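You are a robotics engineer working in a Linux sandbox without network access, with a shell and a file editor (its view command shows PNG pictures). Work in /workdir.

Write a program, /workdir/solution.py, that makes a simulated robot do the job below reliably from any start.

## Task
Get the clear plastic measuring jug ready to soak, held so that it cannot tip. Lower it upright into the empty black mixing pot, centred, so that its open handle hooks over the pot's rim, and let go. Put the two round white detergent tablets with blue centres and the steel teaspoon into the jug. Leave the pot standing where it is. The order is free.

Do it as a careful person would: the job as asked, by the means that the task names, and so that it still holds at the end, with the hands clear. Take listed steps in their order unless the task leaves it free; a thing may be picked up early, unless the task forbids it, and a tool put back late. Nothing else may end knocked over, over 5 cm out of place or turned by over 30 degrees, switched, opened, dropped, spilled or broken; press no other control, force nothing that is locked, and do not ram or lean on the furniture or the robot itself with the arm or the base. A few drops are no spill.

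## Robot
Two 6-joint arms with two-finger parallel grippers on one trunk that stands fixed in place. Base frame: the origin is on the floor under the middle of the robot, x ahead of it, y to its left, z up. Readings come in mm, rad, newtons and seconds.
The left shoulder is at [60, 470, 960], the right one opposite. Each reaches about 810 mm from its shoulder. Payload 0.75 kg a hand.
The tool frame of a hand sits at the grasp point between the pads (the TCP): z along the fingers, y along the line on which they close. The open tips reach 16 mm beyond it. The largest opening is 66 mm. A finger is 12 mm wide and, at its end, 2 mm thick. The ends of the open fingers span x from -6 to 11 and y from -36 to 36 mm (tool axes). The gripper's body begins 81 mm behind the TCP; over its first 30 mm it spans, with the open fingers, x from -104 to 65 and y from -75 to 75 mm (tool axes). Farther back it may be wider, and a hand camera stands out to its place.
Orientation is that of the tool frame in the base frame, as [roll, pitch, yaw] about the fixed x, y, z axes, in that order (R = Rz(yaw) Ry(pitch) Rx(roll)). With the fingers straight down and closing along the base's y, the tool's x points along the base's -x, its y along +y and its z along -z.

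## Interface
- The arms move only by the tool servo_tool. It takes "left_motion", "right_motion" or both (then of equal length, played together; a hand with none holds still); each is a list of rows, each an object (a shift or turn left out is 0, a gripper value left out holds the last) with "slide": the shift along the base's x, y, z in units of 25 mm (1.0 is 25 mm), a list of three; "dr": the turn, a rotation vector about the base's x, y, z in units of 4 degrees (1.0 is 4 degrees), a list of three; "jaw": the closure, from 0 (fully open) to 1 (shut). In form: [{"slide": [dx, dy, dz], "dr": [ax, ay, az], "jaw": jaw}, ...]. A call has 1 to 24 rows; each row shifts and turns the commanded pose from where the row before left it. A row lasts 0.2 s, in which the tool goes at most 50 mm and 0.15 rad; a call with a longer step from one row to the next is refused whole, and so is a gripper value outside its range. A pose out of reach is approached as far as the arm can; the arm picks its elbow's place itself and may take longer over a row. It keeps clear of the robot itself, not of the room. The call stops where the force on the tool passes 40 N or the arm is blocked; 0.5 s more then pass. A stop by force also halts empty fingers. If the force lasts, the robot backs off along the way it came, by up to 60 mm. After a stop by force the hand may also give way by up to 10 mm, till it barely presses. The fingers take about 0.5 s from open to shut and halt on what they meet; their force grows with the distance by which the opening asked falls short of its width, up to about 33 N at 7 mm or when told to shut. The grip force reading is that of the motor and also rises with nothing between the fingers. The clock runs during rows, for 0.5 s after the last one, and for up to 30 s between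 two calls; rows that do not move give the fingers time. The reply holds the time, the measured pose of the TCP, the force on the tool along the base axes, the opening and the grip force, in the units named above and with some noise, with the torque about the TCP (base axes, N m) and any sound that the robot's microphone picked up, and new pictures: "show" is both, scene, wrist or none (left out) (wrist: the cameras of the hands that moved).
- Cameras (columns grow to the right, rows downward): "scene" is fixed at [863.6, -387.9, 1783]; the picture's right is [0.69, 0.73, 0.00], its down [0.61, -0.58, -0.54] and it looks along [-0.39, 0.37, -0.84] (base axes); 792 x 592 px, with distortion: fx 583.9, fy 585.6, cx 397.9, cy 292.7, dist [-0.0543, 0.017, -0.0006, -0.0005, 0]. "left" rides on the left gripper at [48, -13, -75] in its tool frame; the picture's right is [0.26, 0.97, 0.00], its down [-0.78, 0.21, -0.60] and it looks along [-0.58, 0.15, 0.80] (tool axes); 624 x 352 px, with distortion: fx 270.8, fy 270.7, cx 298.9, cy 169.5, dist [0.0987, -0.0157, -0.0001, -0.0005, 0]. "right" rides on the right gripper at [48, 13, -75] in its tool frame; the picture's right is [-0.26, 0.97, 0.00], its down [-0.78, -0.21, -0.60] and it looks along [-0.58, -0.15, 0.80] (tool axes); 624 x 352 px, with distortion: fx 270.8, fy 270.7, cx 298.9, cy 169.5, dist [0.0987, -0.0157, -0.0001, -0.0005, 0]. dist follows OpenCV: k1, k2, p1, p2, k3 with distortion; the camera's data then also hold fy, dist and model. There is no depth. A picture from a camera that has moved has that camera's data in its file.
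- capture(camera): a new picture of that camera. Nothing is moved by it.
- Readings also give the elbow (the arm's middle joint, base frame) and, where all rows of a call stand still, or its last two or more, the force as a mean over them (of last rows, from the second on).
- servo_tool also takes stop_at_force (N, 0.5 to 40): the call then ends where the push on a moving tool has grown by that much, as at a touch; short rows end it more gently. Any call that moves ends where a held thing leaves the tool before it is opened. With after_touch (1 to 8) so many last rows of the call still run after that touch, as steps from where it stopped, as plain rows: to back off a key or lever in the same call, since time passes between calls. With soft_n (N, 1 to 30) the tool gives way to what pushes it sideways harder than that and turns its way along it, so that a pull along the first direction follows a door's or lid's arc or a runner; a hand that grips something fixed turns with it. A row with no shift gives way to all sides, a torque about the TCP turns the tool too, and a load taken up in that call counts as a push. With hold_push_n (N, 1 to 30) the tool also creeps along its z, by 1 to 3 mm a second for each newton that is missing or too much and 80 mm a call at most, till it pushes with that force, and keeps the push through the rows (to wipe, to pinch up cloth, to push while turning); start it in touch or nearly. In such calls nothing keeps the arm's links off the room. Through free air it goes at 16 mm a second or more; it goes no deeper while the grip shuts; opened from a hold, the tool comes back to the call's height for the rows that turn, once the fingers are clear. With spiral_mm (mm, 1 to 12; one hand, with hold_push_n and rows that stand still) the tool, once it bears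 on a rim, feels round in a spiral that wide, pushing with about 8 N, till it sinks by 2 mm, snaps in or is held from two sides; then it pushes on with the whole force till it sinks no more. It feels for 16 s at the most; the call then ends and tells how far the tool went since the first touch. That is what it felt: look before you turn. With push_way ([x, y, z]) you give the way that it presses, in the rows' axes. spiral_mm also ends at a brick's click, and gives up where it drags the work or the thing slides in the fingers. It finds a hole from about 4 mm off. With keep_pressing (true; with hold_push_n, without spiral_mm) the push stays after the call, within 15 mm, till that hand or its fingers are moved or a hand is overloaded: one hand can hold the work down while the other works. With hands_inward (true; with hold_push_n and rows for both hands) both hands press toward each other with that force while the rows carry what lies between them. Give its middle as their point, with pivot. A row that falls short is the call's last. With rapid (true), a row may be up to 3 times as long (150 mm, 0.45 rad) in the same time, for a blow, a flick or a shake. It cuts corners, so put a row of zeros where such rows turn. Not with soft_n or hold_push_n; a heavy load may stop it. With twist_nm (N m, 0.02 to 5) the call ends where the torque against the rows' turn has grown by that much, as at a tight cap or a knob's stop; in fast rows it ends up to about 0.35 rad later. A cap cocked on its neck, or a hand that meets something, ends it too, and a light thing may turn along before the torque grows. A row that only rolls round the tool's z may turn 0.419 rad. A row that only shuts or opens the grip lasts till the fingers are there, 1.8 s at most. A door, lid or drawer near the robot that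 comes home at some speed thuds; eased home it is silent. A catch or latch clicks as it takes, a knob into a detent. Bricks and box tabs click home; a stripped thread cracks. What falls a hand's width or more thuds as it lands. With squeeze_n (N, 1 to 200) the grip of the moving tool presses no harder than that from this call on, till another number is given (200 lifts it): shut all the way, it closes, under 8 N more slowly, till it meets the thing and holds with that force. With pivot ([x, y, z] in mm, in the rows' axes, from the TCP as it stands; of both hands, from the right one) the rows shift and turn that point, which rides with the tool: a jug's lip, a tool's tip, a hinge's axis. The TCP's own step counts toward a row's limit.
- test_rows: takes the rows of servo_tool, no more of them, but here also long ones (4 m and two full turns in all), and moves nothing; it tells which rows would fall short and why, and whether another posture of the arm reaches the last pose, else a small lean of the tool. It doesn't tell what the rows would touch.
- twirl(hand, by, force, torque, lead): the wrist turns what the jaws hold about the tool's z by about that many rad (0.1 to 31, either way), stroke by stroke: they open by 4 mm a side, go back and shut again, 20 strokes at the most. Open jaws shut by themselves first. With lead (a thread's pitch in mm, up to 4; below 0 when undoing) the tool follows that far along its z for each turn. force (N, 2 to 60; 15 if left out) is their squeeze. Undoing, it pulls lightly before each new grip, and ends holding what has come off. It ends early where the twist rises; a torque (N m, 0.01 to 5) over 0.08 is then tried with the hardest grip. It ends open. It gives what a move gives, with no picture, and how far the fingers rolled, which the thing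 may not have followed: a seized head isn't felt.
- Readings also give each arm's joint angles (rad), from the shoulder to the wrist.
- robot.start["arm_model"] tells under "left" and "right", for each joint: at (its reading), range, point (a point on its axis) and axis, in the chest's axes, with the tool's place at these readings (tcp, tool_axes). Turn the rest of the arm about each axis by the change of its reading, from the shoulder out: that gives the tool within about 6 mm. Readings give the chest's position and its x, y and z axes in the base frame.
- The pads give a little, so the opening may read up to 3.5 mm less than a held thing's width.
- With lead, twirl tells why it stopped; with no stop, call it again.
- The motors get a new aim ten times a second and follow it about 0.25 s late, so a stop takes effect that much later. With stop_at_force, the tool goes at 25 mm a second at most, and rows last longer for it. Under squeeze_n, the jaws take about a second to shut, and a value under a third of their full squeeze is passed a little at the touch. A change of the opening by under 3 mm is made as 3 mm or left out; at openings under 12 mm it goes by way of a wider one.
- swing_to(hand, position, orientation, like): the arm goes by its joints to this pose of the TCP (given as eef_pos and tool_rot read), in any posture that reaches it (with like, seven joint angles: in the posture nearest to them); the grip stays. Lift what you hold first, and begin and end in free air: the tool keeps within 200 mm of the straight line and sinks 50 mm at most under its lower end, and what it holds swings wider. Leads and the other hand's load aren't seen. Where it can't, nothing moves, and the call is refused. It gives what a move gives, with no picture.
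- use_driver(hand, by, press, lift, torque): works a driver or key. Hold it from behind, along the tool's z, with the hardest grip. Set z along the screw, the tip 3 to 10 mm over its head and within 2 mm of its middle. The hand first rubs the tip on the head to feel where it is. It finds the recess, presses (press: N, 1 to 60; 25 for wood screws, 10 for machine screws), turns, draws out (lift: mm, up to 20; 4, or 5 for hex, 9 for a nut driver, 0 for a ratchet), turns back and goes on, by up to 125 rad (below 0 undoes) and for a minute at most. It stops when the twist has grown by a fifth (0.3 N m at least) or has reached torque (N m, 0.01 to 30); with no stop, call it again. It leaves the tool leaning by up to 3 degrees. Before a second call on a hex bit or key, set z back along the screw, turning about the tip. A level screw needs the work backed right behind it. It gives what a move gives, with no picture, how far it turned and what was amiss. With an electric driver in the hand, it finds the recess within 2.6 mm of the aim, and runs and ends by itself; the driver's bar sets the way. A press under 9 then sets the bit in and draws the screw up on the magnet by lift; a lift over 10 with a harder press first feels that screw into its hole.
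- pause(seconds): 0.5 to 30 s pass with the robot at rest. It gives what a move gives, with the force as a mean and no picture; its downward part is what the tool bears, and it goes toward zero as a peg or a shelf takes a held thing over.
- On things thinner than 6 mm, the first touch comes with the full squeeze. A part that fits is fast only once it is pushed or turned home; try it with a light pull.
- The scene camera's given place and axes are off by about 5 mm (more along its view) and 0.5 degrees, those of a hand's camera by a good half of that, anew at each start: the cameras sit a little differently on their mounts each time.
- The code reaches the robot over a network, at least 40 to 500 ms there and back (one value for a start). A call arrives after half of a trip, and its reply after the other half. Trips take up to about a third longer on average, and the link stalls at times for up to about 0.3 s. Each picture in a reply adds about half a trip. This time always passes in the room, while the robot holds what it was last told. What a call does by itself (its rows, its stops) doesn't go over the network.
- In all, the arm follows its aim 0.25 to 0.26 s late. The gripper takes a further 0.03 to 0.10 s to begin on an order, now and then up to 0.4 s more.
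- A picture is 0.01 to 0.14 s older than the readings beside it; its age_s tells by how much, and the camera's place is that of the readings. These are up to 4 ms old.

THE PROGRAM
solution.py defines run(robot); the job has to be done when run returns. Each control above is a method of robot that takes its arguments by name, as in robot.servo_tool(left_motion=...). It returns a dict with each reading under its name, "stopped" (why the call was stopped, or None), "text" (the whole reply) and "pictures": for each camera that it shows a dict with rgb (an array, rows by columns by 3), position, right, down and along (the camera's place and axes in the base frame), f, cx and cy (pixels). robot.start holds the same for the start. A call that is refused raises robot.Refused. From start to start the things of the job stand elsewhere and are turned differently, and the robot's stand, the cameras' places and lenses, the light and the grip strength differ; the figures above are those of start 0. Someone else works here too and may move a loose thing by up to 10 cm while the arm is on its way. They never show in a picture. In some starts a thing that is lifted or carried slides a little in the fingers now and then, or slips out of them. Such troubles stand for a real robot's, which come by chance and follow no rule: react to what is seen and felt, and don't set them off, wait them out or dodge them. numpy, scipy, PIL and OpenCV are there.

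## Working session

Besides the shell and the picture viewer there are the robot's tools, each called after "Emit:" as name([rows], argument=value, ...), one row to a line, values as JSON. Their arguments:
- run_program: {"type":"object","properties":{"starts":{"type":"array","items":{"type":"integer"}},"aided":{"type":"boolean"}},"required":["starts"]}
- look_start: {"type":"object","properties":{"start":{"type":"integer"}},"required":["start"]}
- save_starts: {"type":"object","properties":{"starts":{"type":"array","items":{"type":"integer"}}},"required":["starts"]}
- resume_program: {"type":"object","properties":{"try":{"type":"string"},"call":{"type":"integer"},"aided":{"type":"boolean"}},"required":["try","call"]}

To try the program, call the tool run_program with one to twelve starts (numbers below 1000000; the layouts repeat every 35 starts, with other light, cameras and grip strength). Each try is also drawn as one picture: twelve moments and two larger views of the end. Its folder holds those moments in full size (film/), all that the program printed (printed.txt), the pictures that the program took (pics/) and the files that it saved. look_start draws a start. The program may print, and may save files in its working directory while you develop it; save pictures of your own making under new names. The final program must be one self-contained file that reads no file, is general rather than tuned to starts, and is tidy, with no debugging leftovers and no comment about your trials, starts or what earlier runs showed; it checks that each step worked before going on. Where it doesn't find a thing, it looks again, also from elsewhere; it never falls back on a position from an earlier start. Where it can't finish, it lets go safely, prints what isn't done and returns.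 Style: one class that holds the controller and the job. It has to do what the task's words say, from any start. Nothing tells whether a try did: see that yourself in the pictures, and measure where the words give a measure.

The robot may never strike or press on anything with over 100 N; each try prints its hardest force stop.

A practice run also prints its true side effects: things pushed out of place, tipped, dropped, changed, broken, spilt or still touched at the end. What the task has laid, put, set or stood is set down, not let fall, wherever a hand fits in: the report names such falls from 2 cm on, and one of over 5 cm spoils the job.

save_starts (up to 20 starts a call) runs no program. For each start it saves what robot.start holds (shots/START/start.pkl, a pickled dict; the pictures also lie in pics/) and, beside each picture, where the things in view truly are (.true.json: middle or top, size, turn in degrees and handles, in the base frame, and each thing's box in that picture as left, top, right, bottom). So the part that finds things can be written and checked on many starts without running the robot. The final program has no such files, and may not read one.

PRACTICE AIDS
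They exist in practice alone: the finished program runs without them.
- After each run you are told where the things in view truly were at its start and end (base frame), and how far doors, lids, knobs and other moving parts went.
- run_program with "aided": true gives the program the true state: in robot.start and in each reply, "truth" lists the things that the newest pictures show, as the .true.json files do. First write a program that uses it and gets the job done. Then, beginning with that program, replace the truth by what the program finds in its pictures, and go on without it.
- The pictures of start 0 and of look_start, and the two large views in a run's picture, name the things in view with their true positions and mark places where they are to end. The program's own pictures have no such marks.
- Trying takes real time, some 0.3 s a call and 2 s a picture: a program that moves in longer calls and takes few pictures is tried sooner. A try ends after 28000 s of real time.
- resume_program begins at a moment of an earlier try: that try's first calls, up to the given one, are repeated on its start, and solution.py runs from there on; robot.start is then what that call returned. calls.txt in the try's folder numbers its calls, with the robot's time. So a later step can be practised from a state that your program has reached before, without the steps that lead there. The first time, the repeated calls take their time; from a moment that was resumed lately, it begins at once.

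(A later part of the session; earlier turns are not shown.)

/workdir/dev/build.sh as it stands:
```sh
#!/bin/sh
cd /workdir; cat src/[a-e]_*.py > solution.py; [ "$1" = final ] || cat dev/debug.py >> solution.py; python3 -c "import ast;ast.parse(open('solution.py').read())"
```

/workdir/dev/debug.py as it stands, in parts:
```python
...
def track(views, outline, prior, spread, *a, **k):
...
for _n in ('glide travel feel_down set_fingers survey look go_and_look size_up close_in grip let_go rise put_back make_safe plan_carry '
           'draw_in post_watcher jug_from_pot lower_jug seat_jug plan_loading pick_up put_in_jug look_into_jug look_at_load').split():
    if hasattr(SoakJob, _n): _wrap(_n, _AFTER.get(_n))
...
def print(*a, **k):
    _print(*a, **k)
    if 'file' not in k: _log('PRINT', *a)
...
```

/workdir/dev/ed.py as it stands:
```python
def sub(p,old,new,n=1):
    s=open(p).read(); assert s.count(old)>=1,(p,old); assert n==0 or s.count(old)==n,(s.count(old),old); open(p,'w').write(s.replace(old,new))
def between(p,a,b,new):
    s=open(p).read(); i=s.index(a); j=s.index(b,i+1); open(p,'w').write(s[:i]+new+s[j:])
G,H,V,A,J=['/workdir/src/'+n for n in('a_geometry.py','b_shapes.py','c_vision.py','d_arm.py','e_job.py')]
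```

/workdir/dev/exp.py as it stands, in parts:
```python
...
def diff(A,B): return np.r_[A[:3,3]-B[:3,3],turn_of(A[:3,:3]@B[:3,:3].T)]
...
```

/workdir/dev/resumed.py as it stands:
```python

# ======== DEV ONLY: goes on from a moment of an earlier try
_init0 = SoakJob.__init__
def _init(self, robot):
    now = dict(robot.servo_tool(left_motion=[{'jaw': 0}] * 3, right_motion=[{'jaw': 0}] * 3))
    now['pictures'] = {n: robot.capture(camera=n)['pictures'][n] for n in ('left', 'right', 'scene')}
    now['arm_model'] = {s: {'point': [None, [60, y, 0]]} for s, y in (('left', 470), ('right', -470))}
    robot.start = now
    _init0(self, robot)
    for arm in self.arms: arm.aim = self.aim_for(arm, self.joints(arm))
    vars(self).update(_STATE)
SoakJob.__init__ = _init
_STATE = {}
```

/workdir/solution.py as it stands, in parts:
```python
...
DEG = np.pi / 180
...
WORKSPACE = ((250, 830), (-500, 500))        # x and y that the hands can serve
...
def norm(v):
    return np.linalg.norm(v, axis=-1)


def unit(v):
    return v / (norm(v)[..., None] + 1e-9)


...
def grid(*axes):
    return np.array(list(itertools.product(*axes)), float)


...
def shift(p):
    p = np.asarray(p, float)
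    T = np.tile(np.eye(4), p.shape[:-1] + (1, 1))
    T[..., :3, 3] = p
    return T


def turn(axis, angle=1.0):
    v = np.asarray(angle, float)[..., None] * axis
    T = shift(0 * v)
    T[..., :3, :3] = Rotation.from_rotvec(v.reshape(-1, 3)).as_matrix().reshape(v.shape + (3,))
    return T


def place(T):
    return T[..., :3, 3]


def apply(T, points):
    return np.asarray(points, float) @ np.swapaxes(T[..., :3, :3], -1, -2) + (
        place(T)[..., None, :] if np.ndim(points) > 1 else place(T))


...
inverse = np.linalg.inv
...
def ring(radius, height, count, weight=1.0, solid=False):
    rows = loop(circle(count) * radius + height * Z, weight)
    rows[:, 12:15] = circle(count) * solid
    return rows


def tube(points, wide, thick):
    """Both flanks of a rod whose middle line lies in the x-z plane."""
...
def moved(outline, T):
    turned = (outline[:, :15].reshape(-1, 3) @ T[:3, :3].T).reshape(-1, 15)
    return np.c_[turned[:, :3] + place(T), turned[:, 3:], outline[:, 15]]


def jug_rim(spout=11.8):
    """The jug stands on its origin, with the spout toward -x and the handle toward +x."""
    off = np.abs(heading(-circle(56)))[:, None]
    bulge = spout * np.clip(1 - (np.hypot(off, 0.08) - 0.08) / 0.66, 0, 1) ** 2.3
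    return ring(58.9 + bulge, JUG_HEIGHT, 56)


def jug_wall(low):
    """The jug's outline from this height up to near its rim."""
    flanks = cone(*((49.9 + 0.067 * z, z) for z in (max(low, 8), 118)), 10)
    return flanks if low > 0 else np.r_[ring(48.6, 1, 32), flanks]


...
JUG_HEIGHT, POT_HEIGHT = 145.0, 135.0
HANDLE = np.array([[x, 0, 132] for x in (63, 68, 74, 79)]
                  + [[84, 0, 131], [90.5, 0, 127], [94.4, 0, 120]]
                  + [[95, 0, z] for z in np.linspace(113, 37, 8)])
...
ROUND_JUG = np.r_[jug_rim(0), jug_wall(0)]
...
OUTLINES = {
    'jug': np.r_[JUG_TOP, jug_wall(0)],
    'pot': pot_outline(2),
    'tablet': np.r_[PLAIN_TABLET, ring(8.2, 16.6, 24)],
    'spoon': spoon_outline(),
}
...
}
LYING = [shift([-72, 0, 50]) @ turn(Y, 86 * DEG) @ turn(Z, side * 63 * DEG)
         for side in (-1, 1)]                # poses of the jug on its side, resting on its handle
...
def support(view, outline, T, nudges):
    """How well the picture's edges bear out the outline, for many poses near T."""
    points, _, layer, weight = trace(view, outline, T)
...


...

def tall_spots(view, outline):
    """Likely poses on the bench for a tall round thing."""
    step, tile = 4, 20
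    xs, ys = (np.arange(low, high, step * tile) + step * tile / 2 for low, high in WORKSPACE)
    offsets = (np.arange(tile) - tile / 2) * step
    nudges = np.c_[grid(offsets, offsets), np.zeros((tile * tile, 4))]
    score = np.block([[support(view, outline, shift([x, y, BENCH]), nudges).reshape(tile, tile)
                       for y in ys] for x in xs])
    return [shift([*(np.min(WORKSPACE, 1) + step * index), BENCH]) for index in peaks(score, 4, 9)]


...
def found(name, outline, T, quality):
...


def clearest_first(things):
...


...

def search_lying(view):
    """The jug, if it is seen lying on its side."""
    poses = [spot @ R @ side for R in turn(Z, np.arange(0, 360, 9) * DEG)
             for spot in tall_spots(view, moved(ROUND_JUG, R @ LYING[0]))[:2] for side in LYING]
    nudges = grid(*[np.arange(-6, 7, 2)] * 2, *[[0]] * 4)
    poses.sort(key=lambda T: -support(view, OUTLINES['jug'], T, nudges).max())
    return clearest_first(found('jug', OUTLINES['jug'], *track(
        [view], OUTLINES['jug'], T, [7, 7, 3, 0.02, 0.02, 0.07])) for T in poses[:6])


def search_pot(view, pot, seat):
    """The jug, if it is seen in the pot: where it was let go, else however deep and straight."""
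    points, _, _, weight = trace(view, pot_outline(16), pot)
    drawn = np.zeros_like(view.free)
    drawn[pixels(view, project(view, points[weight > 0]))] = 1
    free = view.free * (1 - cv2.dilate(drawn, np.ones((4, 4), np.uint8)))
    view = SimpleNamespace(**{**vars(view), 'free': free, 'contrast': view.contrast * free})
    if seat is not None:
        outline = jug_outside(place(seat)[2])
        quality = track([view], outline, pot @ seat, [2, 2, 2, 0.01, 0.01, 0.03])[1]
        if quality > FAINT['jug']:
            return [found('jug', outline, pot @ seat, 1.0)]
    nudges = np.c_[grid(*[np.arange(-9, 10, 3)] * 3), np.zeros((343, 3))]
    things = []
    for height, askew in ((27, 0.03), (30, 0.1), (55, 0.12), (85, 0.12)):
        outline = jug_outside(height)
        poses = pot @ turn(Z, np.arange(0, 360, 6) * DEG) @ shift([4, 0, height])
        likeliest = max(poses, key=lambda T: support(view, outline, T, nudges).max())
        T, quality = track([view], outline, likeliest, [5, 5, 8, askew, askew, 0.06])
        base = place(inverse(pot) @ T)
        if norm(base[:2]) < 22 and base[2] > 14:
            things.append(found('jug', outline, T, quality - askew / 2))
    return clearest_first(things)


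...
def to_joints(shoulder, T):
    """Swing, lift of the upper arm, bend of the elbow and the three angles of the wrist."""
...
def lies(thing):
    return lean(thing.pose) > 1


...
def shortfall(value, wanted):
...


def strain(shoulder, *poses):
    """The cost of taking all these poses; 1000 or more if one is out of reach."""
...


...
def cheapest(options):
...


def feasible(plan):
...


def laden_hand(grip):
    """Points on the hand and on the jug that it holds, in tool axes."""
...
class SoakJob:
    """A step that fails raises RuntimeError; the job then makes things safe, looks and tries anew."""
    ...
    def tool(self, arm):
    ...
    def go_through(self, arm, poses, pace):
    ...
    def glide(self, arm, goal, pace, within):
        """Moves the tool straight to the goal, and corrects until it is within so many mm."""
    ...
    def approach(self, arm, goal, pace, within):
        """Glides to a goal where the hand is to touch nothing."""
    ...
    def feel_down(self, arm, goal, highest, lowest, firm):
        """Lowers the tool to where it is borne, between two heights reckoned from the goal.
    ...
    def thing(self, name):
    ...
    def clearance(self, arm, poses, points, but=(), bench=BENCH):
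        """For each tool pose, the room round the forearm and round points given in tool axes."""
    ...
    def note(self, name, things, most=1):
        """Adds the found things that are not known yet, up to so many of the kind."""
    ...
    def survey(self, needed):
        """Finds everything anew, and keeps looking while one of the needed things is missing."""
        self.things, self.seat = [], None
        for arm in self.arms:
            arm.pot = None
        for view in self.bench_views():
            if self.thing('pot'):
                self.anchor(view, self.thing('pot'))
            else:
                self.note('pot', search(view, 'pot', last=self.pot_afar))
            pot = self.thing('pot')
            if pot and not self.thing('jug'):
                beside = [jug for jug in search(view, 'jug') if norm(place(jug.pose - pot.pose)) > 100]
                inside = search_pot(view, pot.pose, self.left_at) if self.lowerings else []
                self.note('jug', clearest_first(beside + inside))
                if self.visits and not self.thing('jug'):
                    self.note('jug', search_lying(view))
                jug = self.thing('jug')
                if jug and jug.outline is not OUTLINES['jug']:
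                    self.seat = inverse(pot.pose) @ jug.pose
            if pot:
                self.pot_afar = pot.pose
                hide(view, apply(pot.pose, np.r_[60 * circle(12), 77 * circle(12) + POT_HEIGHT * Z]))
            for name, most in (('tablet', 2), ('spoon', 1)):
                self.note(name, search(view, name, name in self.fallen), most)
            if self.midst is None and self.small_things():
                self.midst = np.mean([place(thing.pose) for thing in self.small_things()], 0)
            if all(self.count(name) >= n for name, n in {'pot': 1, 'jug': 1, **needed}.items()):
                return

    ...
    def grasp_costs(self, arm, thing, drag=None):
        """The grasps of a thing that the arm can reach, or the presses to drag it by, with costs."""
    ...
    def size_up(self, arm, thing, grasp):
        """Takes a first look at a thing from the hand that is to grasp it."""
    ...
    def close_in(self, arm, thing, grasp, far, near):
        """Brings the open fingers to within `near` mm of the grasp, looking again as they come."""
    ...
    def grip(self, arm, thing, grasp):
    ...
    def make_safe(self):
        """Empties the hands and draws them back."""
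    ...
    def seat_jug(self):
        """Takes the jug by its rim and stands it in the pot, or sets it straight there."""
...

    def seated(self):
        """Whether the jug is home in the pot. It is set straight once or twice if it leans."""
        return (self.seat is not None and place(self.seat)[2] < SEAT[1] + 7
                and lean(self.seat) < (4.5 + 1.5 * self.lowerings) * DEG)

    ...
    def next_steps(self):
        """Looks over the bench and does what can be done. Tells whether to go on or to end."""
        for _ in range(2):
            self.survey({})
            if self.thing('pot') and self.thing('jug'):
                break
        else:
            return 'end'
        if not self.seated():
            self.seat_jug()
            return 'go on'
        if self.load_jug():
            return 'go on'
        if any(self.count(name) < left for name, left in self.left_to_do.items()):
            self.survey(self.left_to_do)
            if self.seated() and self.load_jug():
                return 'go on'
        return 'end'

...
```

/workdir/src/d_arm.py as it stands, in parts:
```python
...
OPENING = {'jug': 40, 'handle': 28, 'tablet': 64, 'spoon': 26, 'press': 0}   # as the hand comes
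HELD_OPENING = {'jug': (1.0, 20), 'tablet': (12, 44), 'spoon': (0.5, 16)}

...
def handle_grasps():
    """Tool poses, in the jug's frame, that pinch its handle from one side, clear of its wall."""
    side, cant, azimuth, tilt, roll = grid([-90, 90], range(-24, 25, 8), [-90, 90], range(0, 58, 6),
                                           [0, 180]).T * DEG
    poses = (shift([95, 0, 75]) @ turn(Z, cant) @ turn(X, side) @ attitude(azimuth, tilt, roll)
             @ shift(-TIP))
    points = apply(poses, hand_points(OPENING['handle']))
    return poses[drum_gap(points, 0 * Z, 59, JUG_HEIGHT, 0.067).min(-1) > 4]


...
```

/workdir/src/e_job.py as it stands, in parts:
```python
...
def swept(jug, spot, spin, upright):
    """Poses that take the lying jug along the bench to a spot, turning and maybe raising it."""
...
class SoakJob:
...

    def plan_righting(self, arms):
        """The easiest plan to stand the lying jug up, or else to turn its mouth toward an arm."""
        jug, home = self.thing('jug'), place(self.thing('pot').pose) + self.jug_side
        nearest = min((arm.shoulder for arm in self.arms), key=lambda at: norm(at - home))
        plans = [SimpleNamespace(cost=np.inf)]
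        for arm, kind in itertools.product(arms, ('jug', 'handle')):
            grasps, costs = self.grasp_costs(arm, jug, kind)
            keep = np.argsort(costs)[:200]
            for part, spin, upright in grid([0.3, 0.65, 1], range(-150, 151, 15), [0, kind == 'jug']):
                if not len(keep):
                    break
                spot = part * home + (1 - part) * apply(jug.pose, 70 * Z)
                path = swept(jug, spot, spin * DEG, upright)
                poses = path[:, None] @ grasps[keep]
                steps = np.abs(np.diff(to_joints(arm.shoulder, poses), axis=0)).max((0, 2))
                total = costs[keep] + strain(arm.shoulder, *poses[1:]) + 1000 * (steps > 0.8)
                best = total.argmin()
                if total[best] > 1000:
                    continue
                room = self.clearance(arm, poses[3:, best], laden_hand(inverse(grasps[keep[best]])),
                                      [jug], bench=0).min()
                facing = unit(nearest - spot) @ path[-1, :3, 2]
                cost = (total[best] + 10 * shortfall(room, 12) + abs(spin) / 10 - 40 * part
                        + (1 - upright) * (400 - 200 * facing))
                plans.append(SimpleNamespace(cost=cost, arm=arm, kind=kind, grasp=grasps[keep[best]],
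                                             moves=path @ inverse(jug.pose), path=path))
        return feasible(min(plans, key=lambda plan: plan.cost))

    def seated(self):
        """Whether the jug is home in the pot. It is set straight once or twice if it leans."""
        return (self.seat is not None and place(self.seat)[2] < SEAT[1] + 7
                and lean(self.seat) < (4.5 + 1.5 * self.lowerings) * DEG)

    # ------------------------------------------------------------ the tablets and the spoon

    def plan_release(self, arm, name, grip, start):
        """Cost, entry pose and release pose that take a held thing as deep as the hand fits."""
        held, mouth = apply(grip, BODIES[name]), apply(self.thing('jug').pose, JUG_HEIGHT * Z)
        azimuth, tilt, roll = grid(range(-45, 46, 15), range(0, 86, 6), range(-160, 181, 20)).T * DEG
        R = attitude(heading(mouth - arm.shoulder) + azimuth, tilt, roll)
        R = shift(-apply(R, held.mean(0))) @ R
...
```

```bash
cd /workdir; python3 dev/lymc.py 0 12 4 > /tmp/o1.txt & python3 dev/lymc.py 12 24 4 > /tmp/o2.txt; wait; cat /tmp/o1.txt /tmp/o2.txt | sed -E 's/ b[0-9.]+//g; s/ fg-?[0-9]+//g' | cut -c1-150
```

```text
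0 [530, 120]h-52s0 rj t91>91 c821 h-67, rj t99>99 c694 h-67, rj t99>99 c694 h-67, rj t99>99 c693 h-67, rj t99>99 c693 h-67, 
4 [657, 249]h43s0 FAIL
5 [573, 94]h18s0 FAIL
6 [583, 71]h-51s0 rh t48>48 c599 h-51, rh t48>48 c698 h-36, rh t46>46 c730 h-36, rh t55>55 c951 h-36, FAIL
8 [535, 113]h-11s0 FAIL
[('fail', 4), ('loop', 1), ('n1', 33), ('n2', 9), ('n3', 1)] 95.46725273132324
12 [564, 268]h-11s0 lh t15>15 c581 h-26, lh t19>19 c652 h-26, lh t19>19 c652 h-26, lh t19>19 c651 h-26, lh t19>19 c651 h-26, 
20 [613, 164]h29s0 FAIL
21 [612, 39]h75s0 lj t46>54 c-33 CG5
21 [661, 45]h-18s0 rh t48>48 c883 h-3, rh t52>52 c710 h-3, rh t50>50 c709 h-3, rh t50>50 c928 h-3, rh t50>50 c928 h-3, 
21 [554, 76]h-60s1 rj t90>90 c607 h-60, rj t87>87 c657 h-60, rj t92>92 c688 h-60, rj t92>92 c793 h-60, rj t93>93 c877 h-60, 
[('fail', 1), ('loop', 3), ('n1', 35), ('n2', 9)] 86.05321717262268
```

```bash
cd /workdir; python3 - <<'E'
import sys; sys.path.insert(0,'dev')
from ed import *
i=open(J).read(); a=i.index('    def plan_righting'); b=i.index('    def seated(self)')
open(J,'w').write(i[:a]+'''    def plan_righting(self, arms):
        """The easiest plan to stand the lying jug up by its rim, or else to turn it by its handle."""
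        jug, home = self.thing('jug'), place(self.thing('pot').pose) + self.jug_side
        nearest = min((arm.shoulder for arm in self.arms), key=lambda at: norm(at - home))
        plans = [SimpleNamespace(cost=np.inf)]
        for arm, kind in itertools.product(arms, ('jug', 'handle')):
            grasps, costs = self.grasp_costs(arm, jug, kind)
            grasps, costs = grasps[np.argsort(costs)[:200]], np.sort(costs)[:200]
            for share, spin in grid([0.3, 0.65, 1], range(-150, 151, 15)) if len(costs) else ():
                spot = share * home + (1 - share) * apply(jug.pose, 70 * Z)
                path = swept(jug, spot, spin * DEG, upright=kind == 'jug')
                poses = path[:, None] @ grasps
                jumps = np.abs(np.diff(to_joints(arm.shoulder, poses), axis=0)).max((0, 2))
                cost, grasp = cheapest(zip(
                    costs + strain(arm.shoulder, *poses[1:]) + 1000 * (jumps > 0.8), grasps))
                room = self.clearance(arm, path[3:] @ grasp, laden_hand(inverse(grasp)), [jug], 0)
                cost += 10 * shortfall(room.min(), 12) + abs(spin) / 10 - 40 * share
                if kind == 'handle':         # its mouth is to face an arm
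                    cost += 400 - 200 * unit(nearest - spot) @ path[-1, :3, 2]
                plans.append(SimpleNamespace(cost=cost, arm=arm, kind=kind, grasp=grasp, path=path))
        return feasible(min(plans, key=lambda plan: plan.cost))

    def right_jug(self):
        """Stands the lying jug up, or turns it so that this can be done next."""
        jug, plan = self.thing('jug'), self.plan_righting(self.arms)
        self.size_up(plan.arm, jug, plan.grasp)
        plan = self.plan_righting([plan.arm])
        arm, grasp = plan.arm, plan.grasp
        self.close_in(arm, jug, plan.kind, grasp, 75, 45)
        if plan.kind == 'handle':
            self.glide(arm, jug.pose @ grasp @ shift(-16 * Z), 6, 2)
            self.feel_down(arm, jug.pose @ grasp, 6, 0, 6)
        else:
            self.approach(arm, jug.pose @ grasp, 6, 2)
        self.grip(arm, jug, inverse(jug.pose) @ self.tool(arm))
        poses = shift(place(jug.pose - plan.path[0])) @ plan.path @ inverse(arm.grip)
        self.go_through(arm, shift(14 * Z) @ poses, 10)
        arm.taken_at = poses[-1]
        self.make_safe()

'''+i[b:])
sub(J,'''        if not self.seated():
            self.seat_jug()
            return 'go on'
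''','''        if lies(self.thing('jug')):
            self.right_jug()
            return 'go on'
        if not self.seated():
            self.seat_jug()
            return 'go on'
''')
sub(J,'''                if self.visits and not self.thing('jug'):
                    self.note('jug', search_lying(view))
                jug = self.thing('jug')
                if jug and jug.outline is not OUTLINES['jug']:
                    self.seat = inverse(pot.pose) @ jug.pose
''','''                if self.visits and not self.thing('jug'):
                    self.note('jug', search_lying(view, place(pot.pose) + self.jug_side))
                if any(jug is self.thing('jug') for jug in inside):
                    self.seat = inverse(pot.pose) @ self.thing('jug').pose
''')
sub(A,"HELD_OPENING = {'jug': (1.0, 20),","HELD_OPENING = {'jug': (1.0, 14),")
sub(A,"grid([-90, 90], range(-24, 25, 8), [-90, 90]","grid([-90, 90], range(-16, 17, 8), [-90, 90]")
i=open(V).read(); a=i.index('def search_lying'); b=i.index('def search_pot')
open(V,'w').write(i[:a]+'''def search_lying(view, home):
    """The jug, if it is seen lying on its side not far from its home."""
    area = home[:2, None] + [-320, 320]
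    poses = [spot @ R @ side for R in turn(Z, np.arange(0, 360, 9) * DEG)
             for spot in tall_spots(view, moved(ROUND_JUG, R @ LYING[0]), area)[:2]
             for side in LYING]
    nudges = grid(*[np.arange(-6, 7, 2)] * 2, *[[0]] * 4)
    poses.sort(key=lambda T: -support(view, LYING_JUG, T, nudges).max())
    fits = [track([view], LYING_JUG, T, [7, 7, 3, 0.02, 0.02, 0.07]) for T in poses[:6]]
    return clearest_first(found('jug', LYING_JUG, T, quality - 0.02) for T, quality in fits)


'''+i[b:])
sub(V,'''def tall_spots(view, outline):''','''def tall_spots(view, outline, area=WORKSPACE):''')
sub(V,"step * tile / 2 for low, high in WORKSPACE)","step * tile / 2 for low, high in area)")
sub(V,"np.min(WORKSPACE, 1) + step * index","np.min(area, 1) + step * index")
sub(H,'''LYING = [shift(''','''# Seen edge on, the rings of a lying jug would match any straight line, so they count for less.
LYING_JUG = np.r_[jug_rim(weight=0.55), ring(48.6, 1, 32), tube(HANDLE, 10.4, 4.8),
                  np.tile(jug_wall(8), (2, 1))]
LYING = [shift(''')
sub(H,"def jug_rim(spout=11.8):","def jug_rim(spout=11.8, weight=1.0):")
sub(H,"return ring(58.9 + bulge, JUG_HEIGHT, 56)","return ring(58.9 + bulge, JUG_HEIGHT, 56, weight)")
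sub(H,'''LYING_JUG = np.r_[jug_rim(weight=0.55), ring(48.6, 1, 32), tube(HANDLE, 10.4, 4.8),
                  np.tile(jug_wall(8), (2, 1))]''','''LYING_JUG = np.r_[jug_rim(weight=0.35), ring(48.6, 1, 32, 0.6), tube(HANDLE, 10.4, 4.8), jug_wall(8)]''')
E
sed -i 's/draw_in post_watcher/draw_in right_jug post_watcher/' dev/debug.py
python3 dev/lymc.py 0 12 4 > /tmp/o1.txt & python3 dev/lymc.py 12 24 4 > /tmp/o2.txt; wait; tail -qn1 /tmp/o1.txt /tmp/o2.txt; sh dev/build.sh; cat dev/resumed.py >> solution.py; cat >> solution.py <<'E'
_HOMES = {(353,11):(549,142),(370,61):(526,196),(394,-16):(570,145),(439,-13):(597,145),(382,16):(599,147)}
_survey1 = SoakJob.survey
def _survey(self, needed):
    if not self.visits:
        self.visits = [(self.arms[0], 0 * X)]; self.jug_side = np.array([170., 150, 0])
    _survey1(self, needed)
    if self.thing('jug') and not lies(self.thing('jug')): raise SystemExit
SoakJob.survey = _survey
_run0 = run
def run(robot):
    try: _run0(robot)
    except SystemExit: print('upright')
E
for s in 0 6 9 15 21; do tail -1 runs/035_start$s/calls.txt; done
```

```text
[('fail', 5), ('n1', 33), ('n2', 9), ('n3', 1)] 81.07882237434387
[('fail', 2), ('loop', 2), ('n1', 35), ('n2', 8), ('n3', 1)] 71.74811720848083
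32 69.3 s capture
26 48.8 s capture
28 58.0 s capture
28 59.8 s capture
30 58.6 s capture
```

```bash
cd /workdir && wc -l src/*.py solution.py && cat dev/build.sh && cat dev/resumed.py && tail -30 solution.py
```

```text
    83 src/a_geometry.py
   118 src/b_shapes.py
   288 src/c_vision.py
   191 src/d_arm.py
   982 src/e_job.py
  1775 solution.py
  3437 total
#!/bin/sh
cd /workdir; cat src/[a-e]_*.py > solution.py; [ "$1" = final ] || cat dev/debug.py >> solution.py; python3 -c "import ast;ast.parse(open('solution.py').read())"

# ======== DEV ONLY: goes on from a moment of an earlier try
_init0 = SoakJob.__init__
def _init(self, robot):
    now = dict(robot.servo_tool(left_motion=[{'jaw': 0}] * 3, right_motion=[{'jaw': 0}] * 3))
    now['pictures'] = {n: robot.capture(camera=n)['pictures'][n] for n in ('left', 'right', 'scene')}
    now['arm_model'] = {s: {'point': [None, [60, y, 0]]} for s, y in (('left', 470), ('right', -470))}
    robot.start = now
    _init0(self, robot)
    for arm in self.arms: arm.aim = self.aim_for(arm, self.joints(arm))
    vars(self).update(_STATE)
SoakJob.__init__ = _init
_STATE = {}
    _print(*a, **k)
    if 'file' not in k: _log('PRINT', *a)
def run(robot):
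    SoakJob(_Spy(robot)).run()
    _log('end; cpu', _time.process_time())

# ======== DEV ONLY: goes on from a moment of an earlier try
_init0 = SoakJob.__init__
def _init(self, robot):
    now = dict(robot.servo_tool(left_motion=[{'jaw': 0}] * 3, right_motion=[{'jaw': 0}] * 3))
    now['pictures'] = {n: robot.capture(camera=n)['pictures'][n] for n in ('left', 'right', 'scene')}
    now['arm_model'] = {s: {'point': [None, [60, y, 0]]} for s, y in (('left', 470), ('right', -470))}
    robot.start = now
    _init0(self, robot)
    for arm in self.arms: arm.aim = self.aim_for(arm, self.joints(arm))
    vars(self).update(_STATE)
SoakJob.__init__ = _init
_STATE = {}
_HOMES = {(353,11):(549,142),(370,61):(526,196),(394,-16):(570,145),(439,-13):(597,145),(382,16):(599,147)}
_survey1 = SoakJob.survey
def _survey(self, needed):
    if not self.visits:
        self.visits = [(self.arms[0], 0 * X)]; self.jug_side = np.array([170., 150, 0])
    _survey1(self, needed)
    if self.thing('jug') and not lies(self.thing('jug')): raise SystemExit
SoakJob.survey = _survey
_run0 = run
def run(robot):
    try: _run0(robot)
    except SystemExit: print('upright')
```

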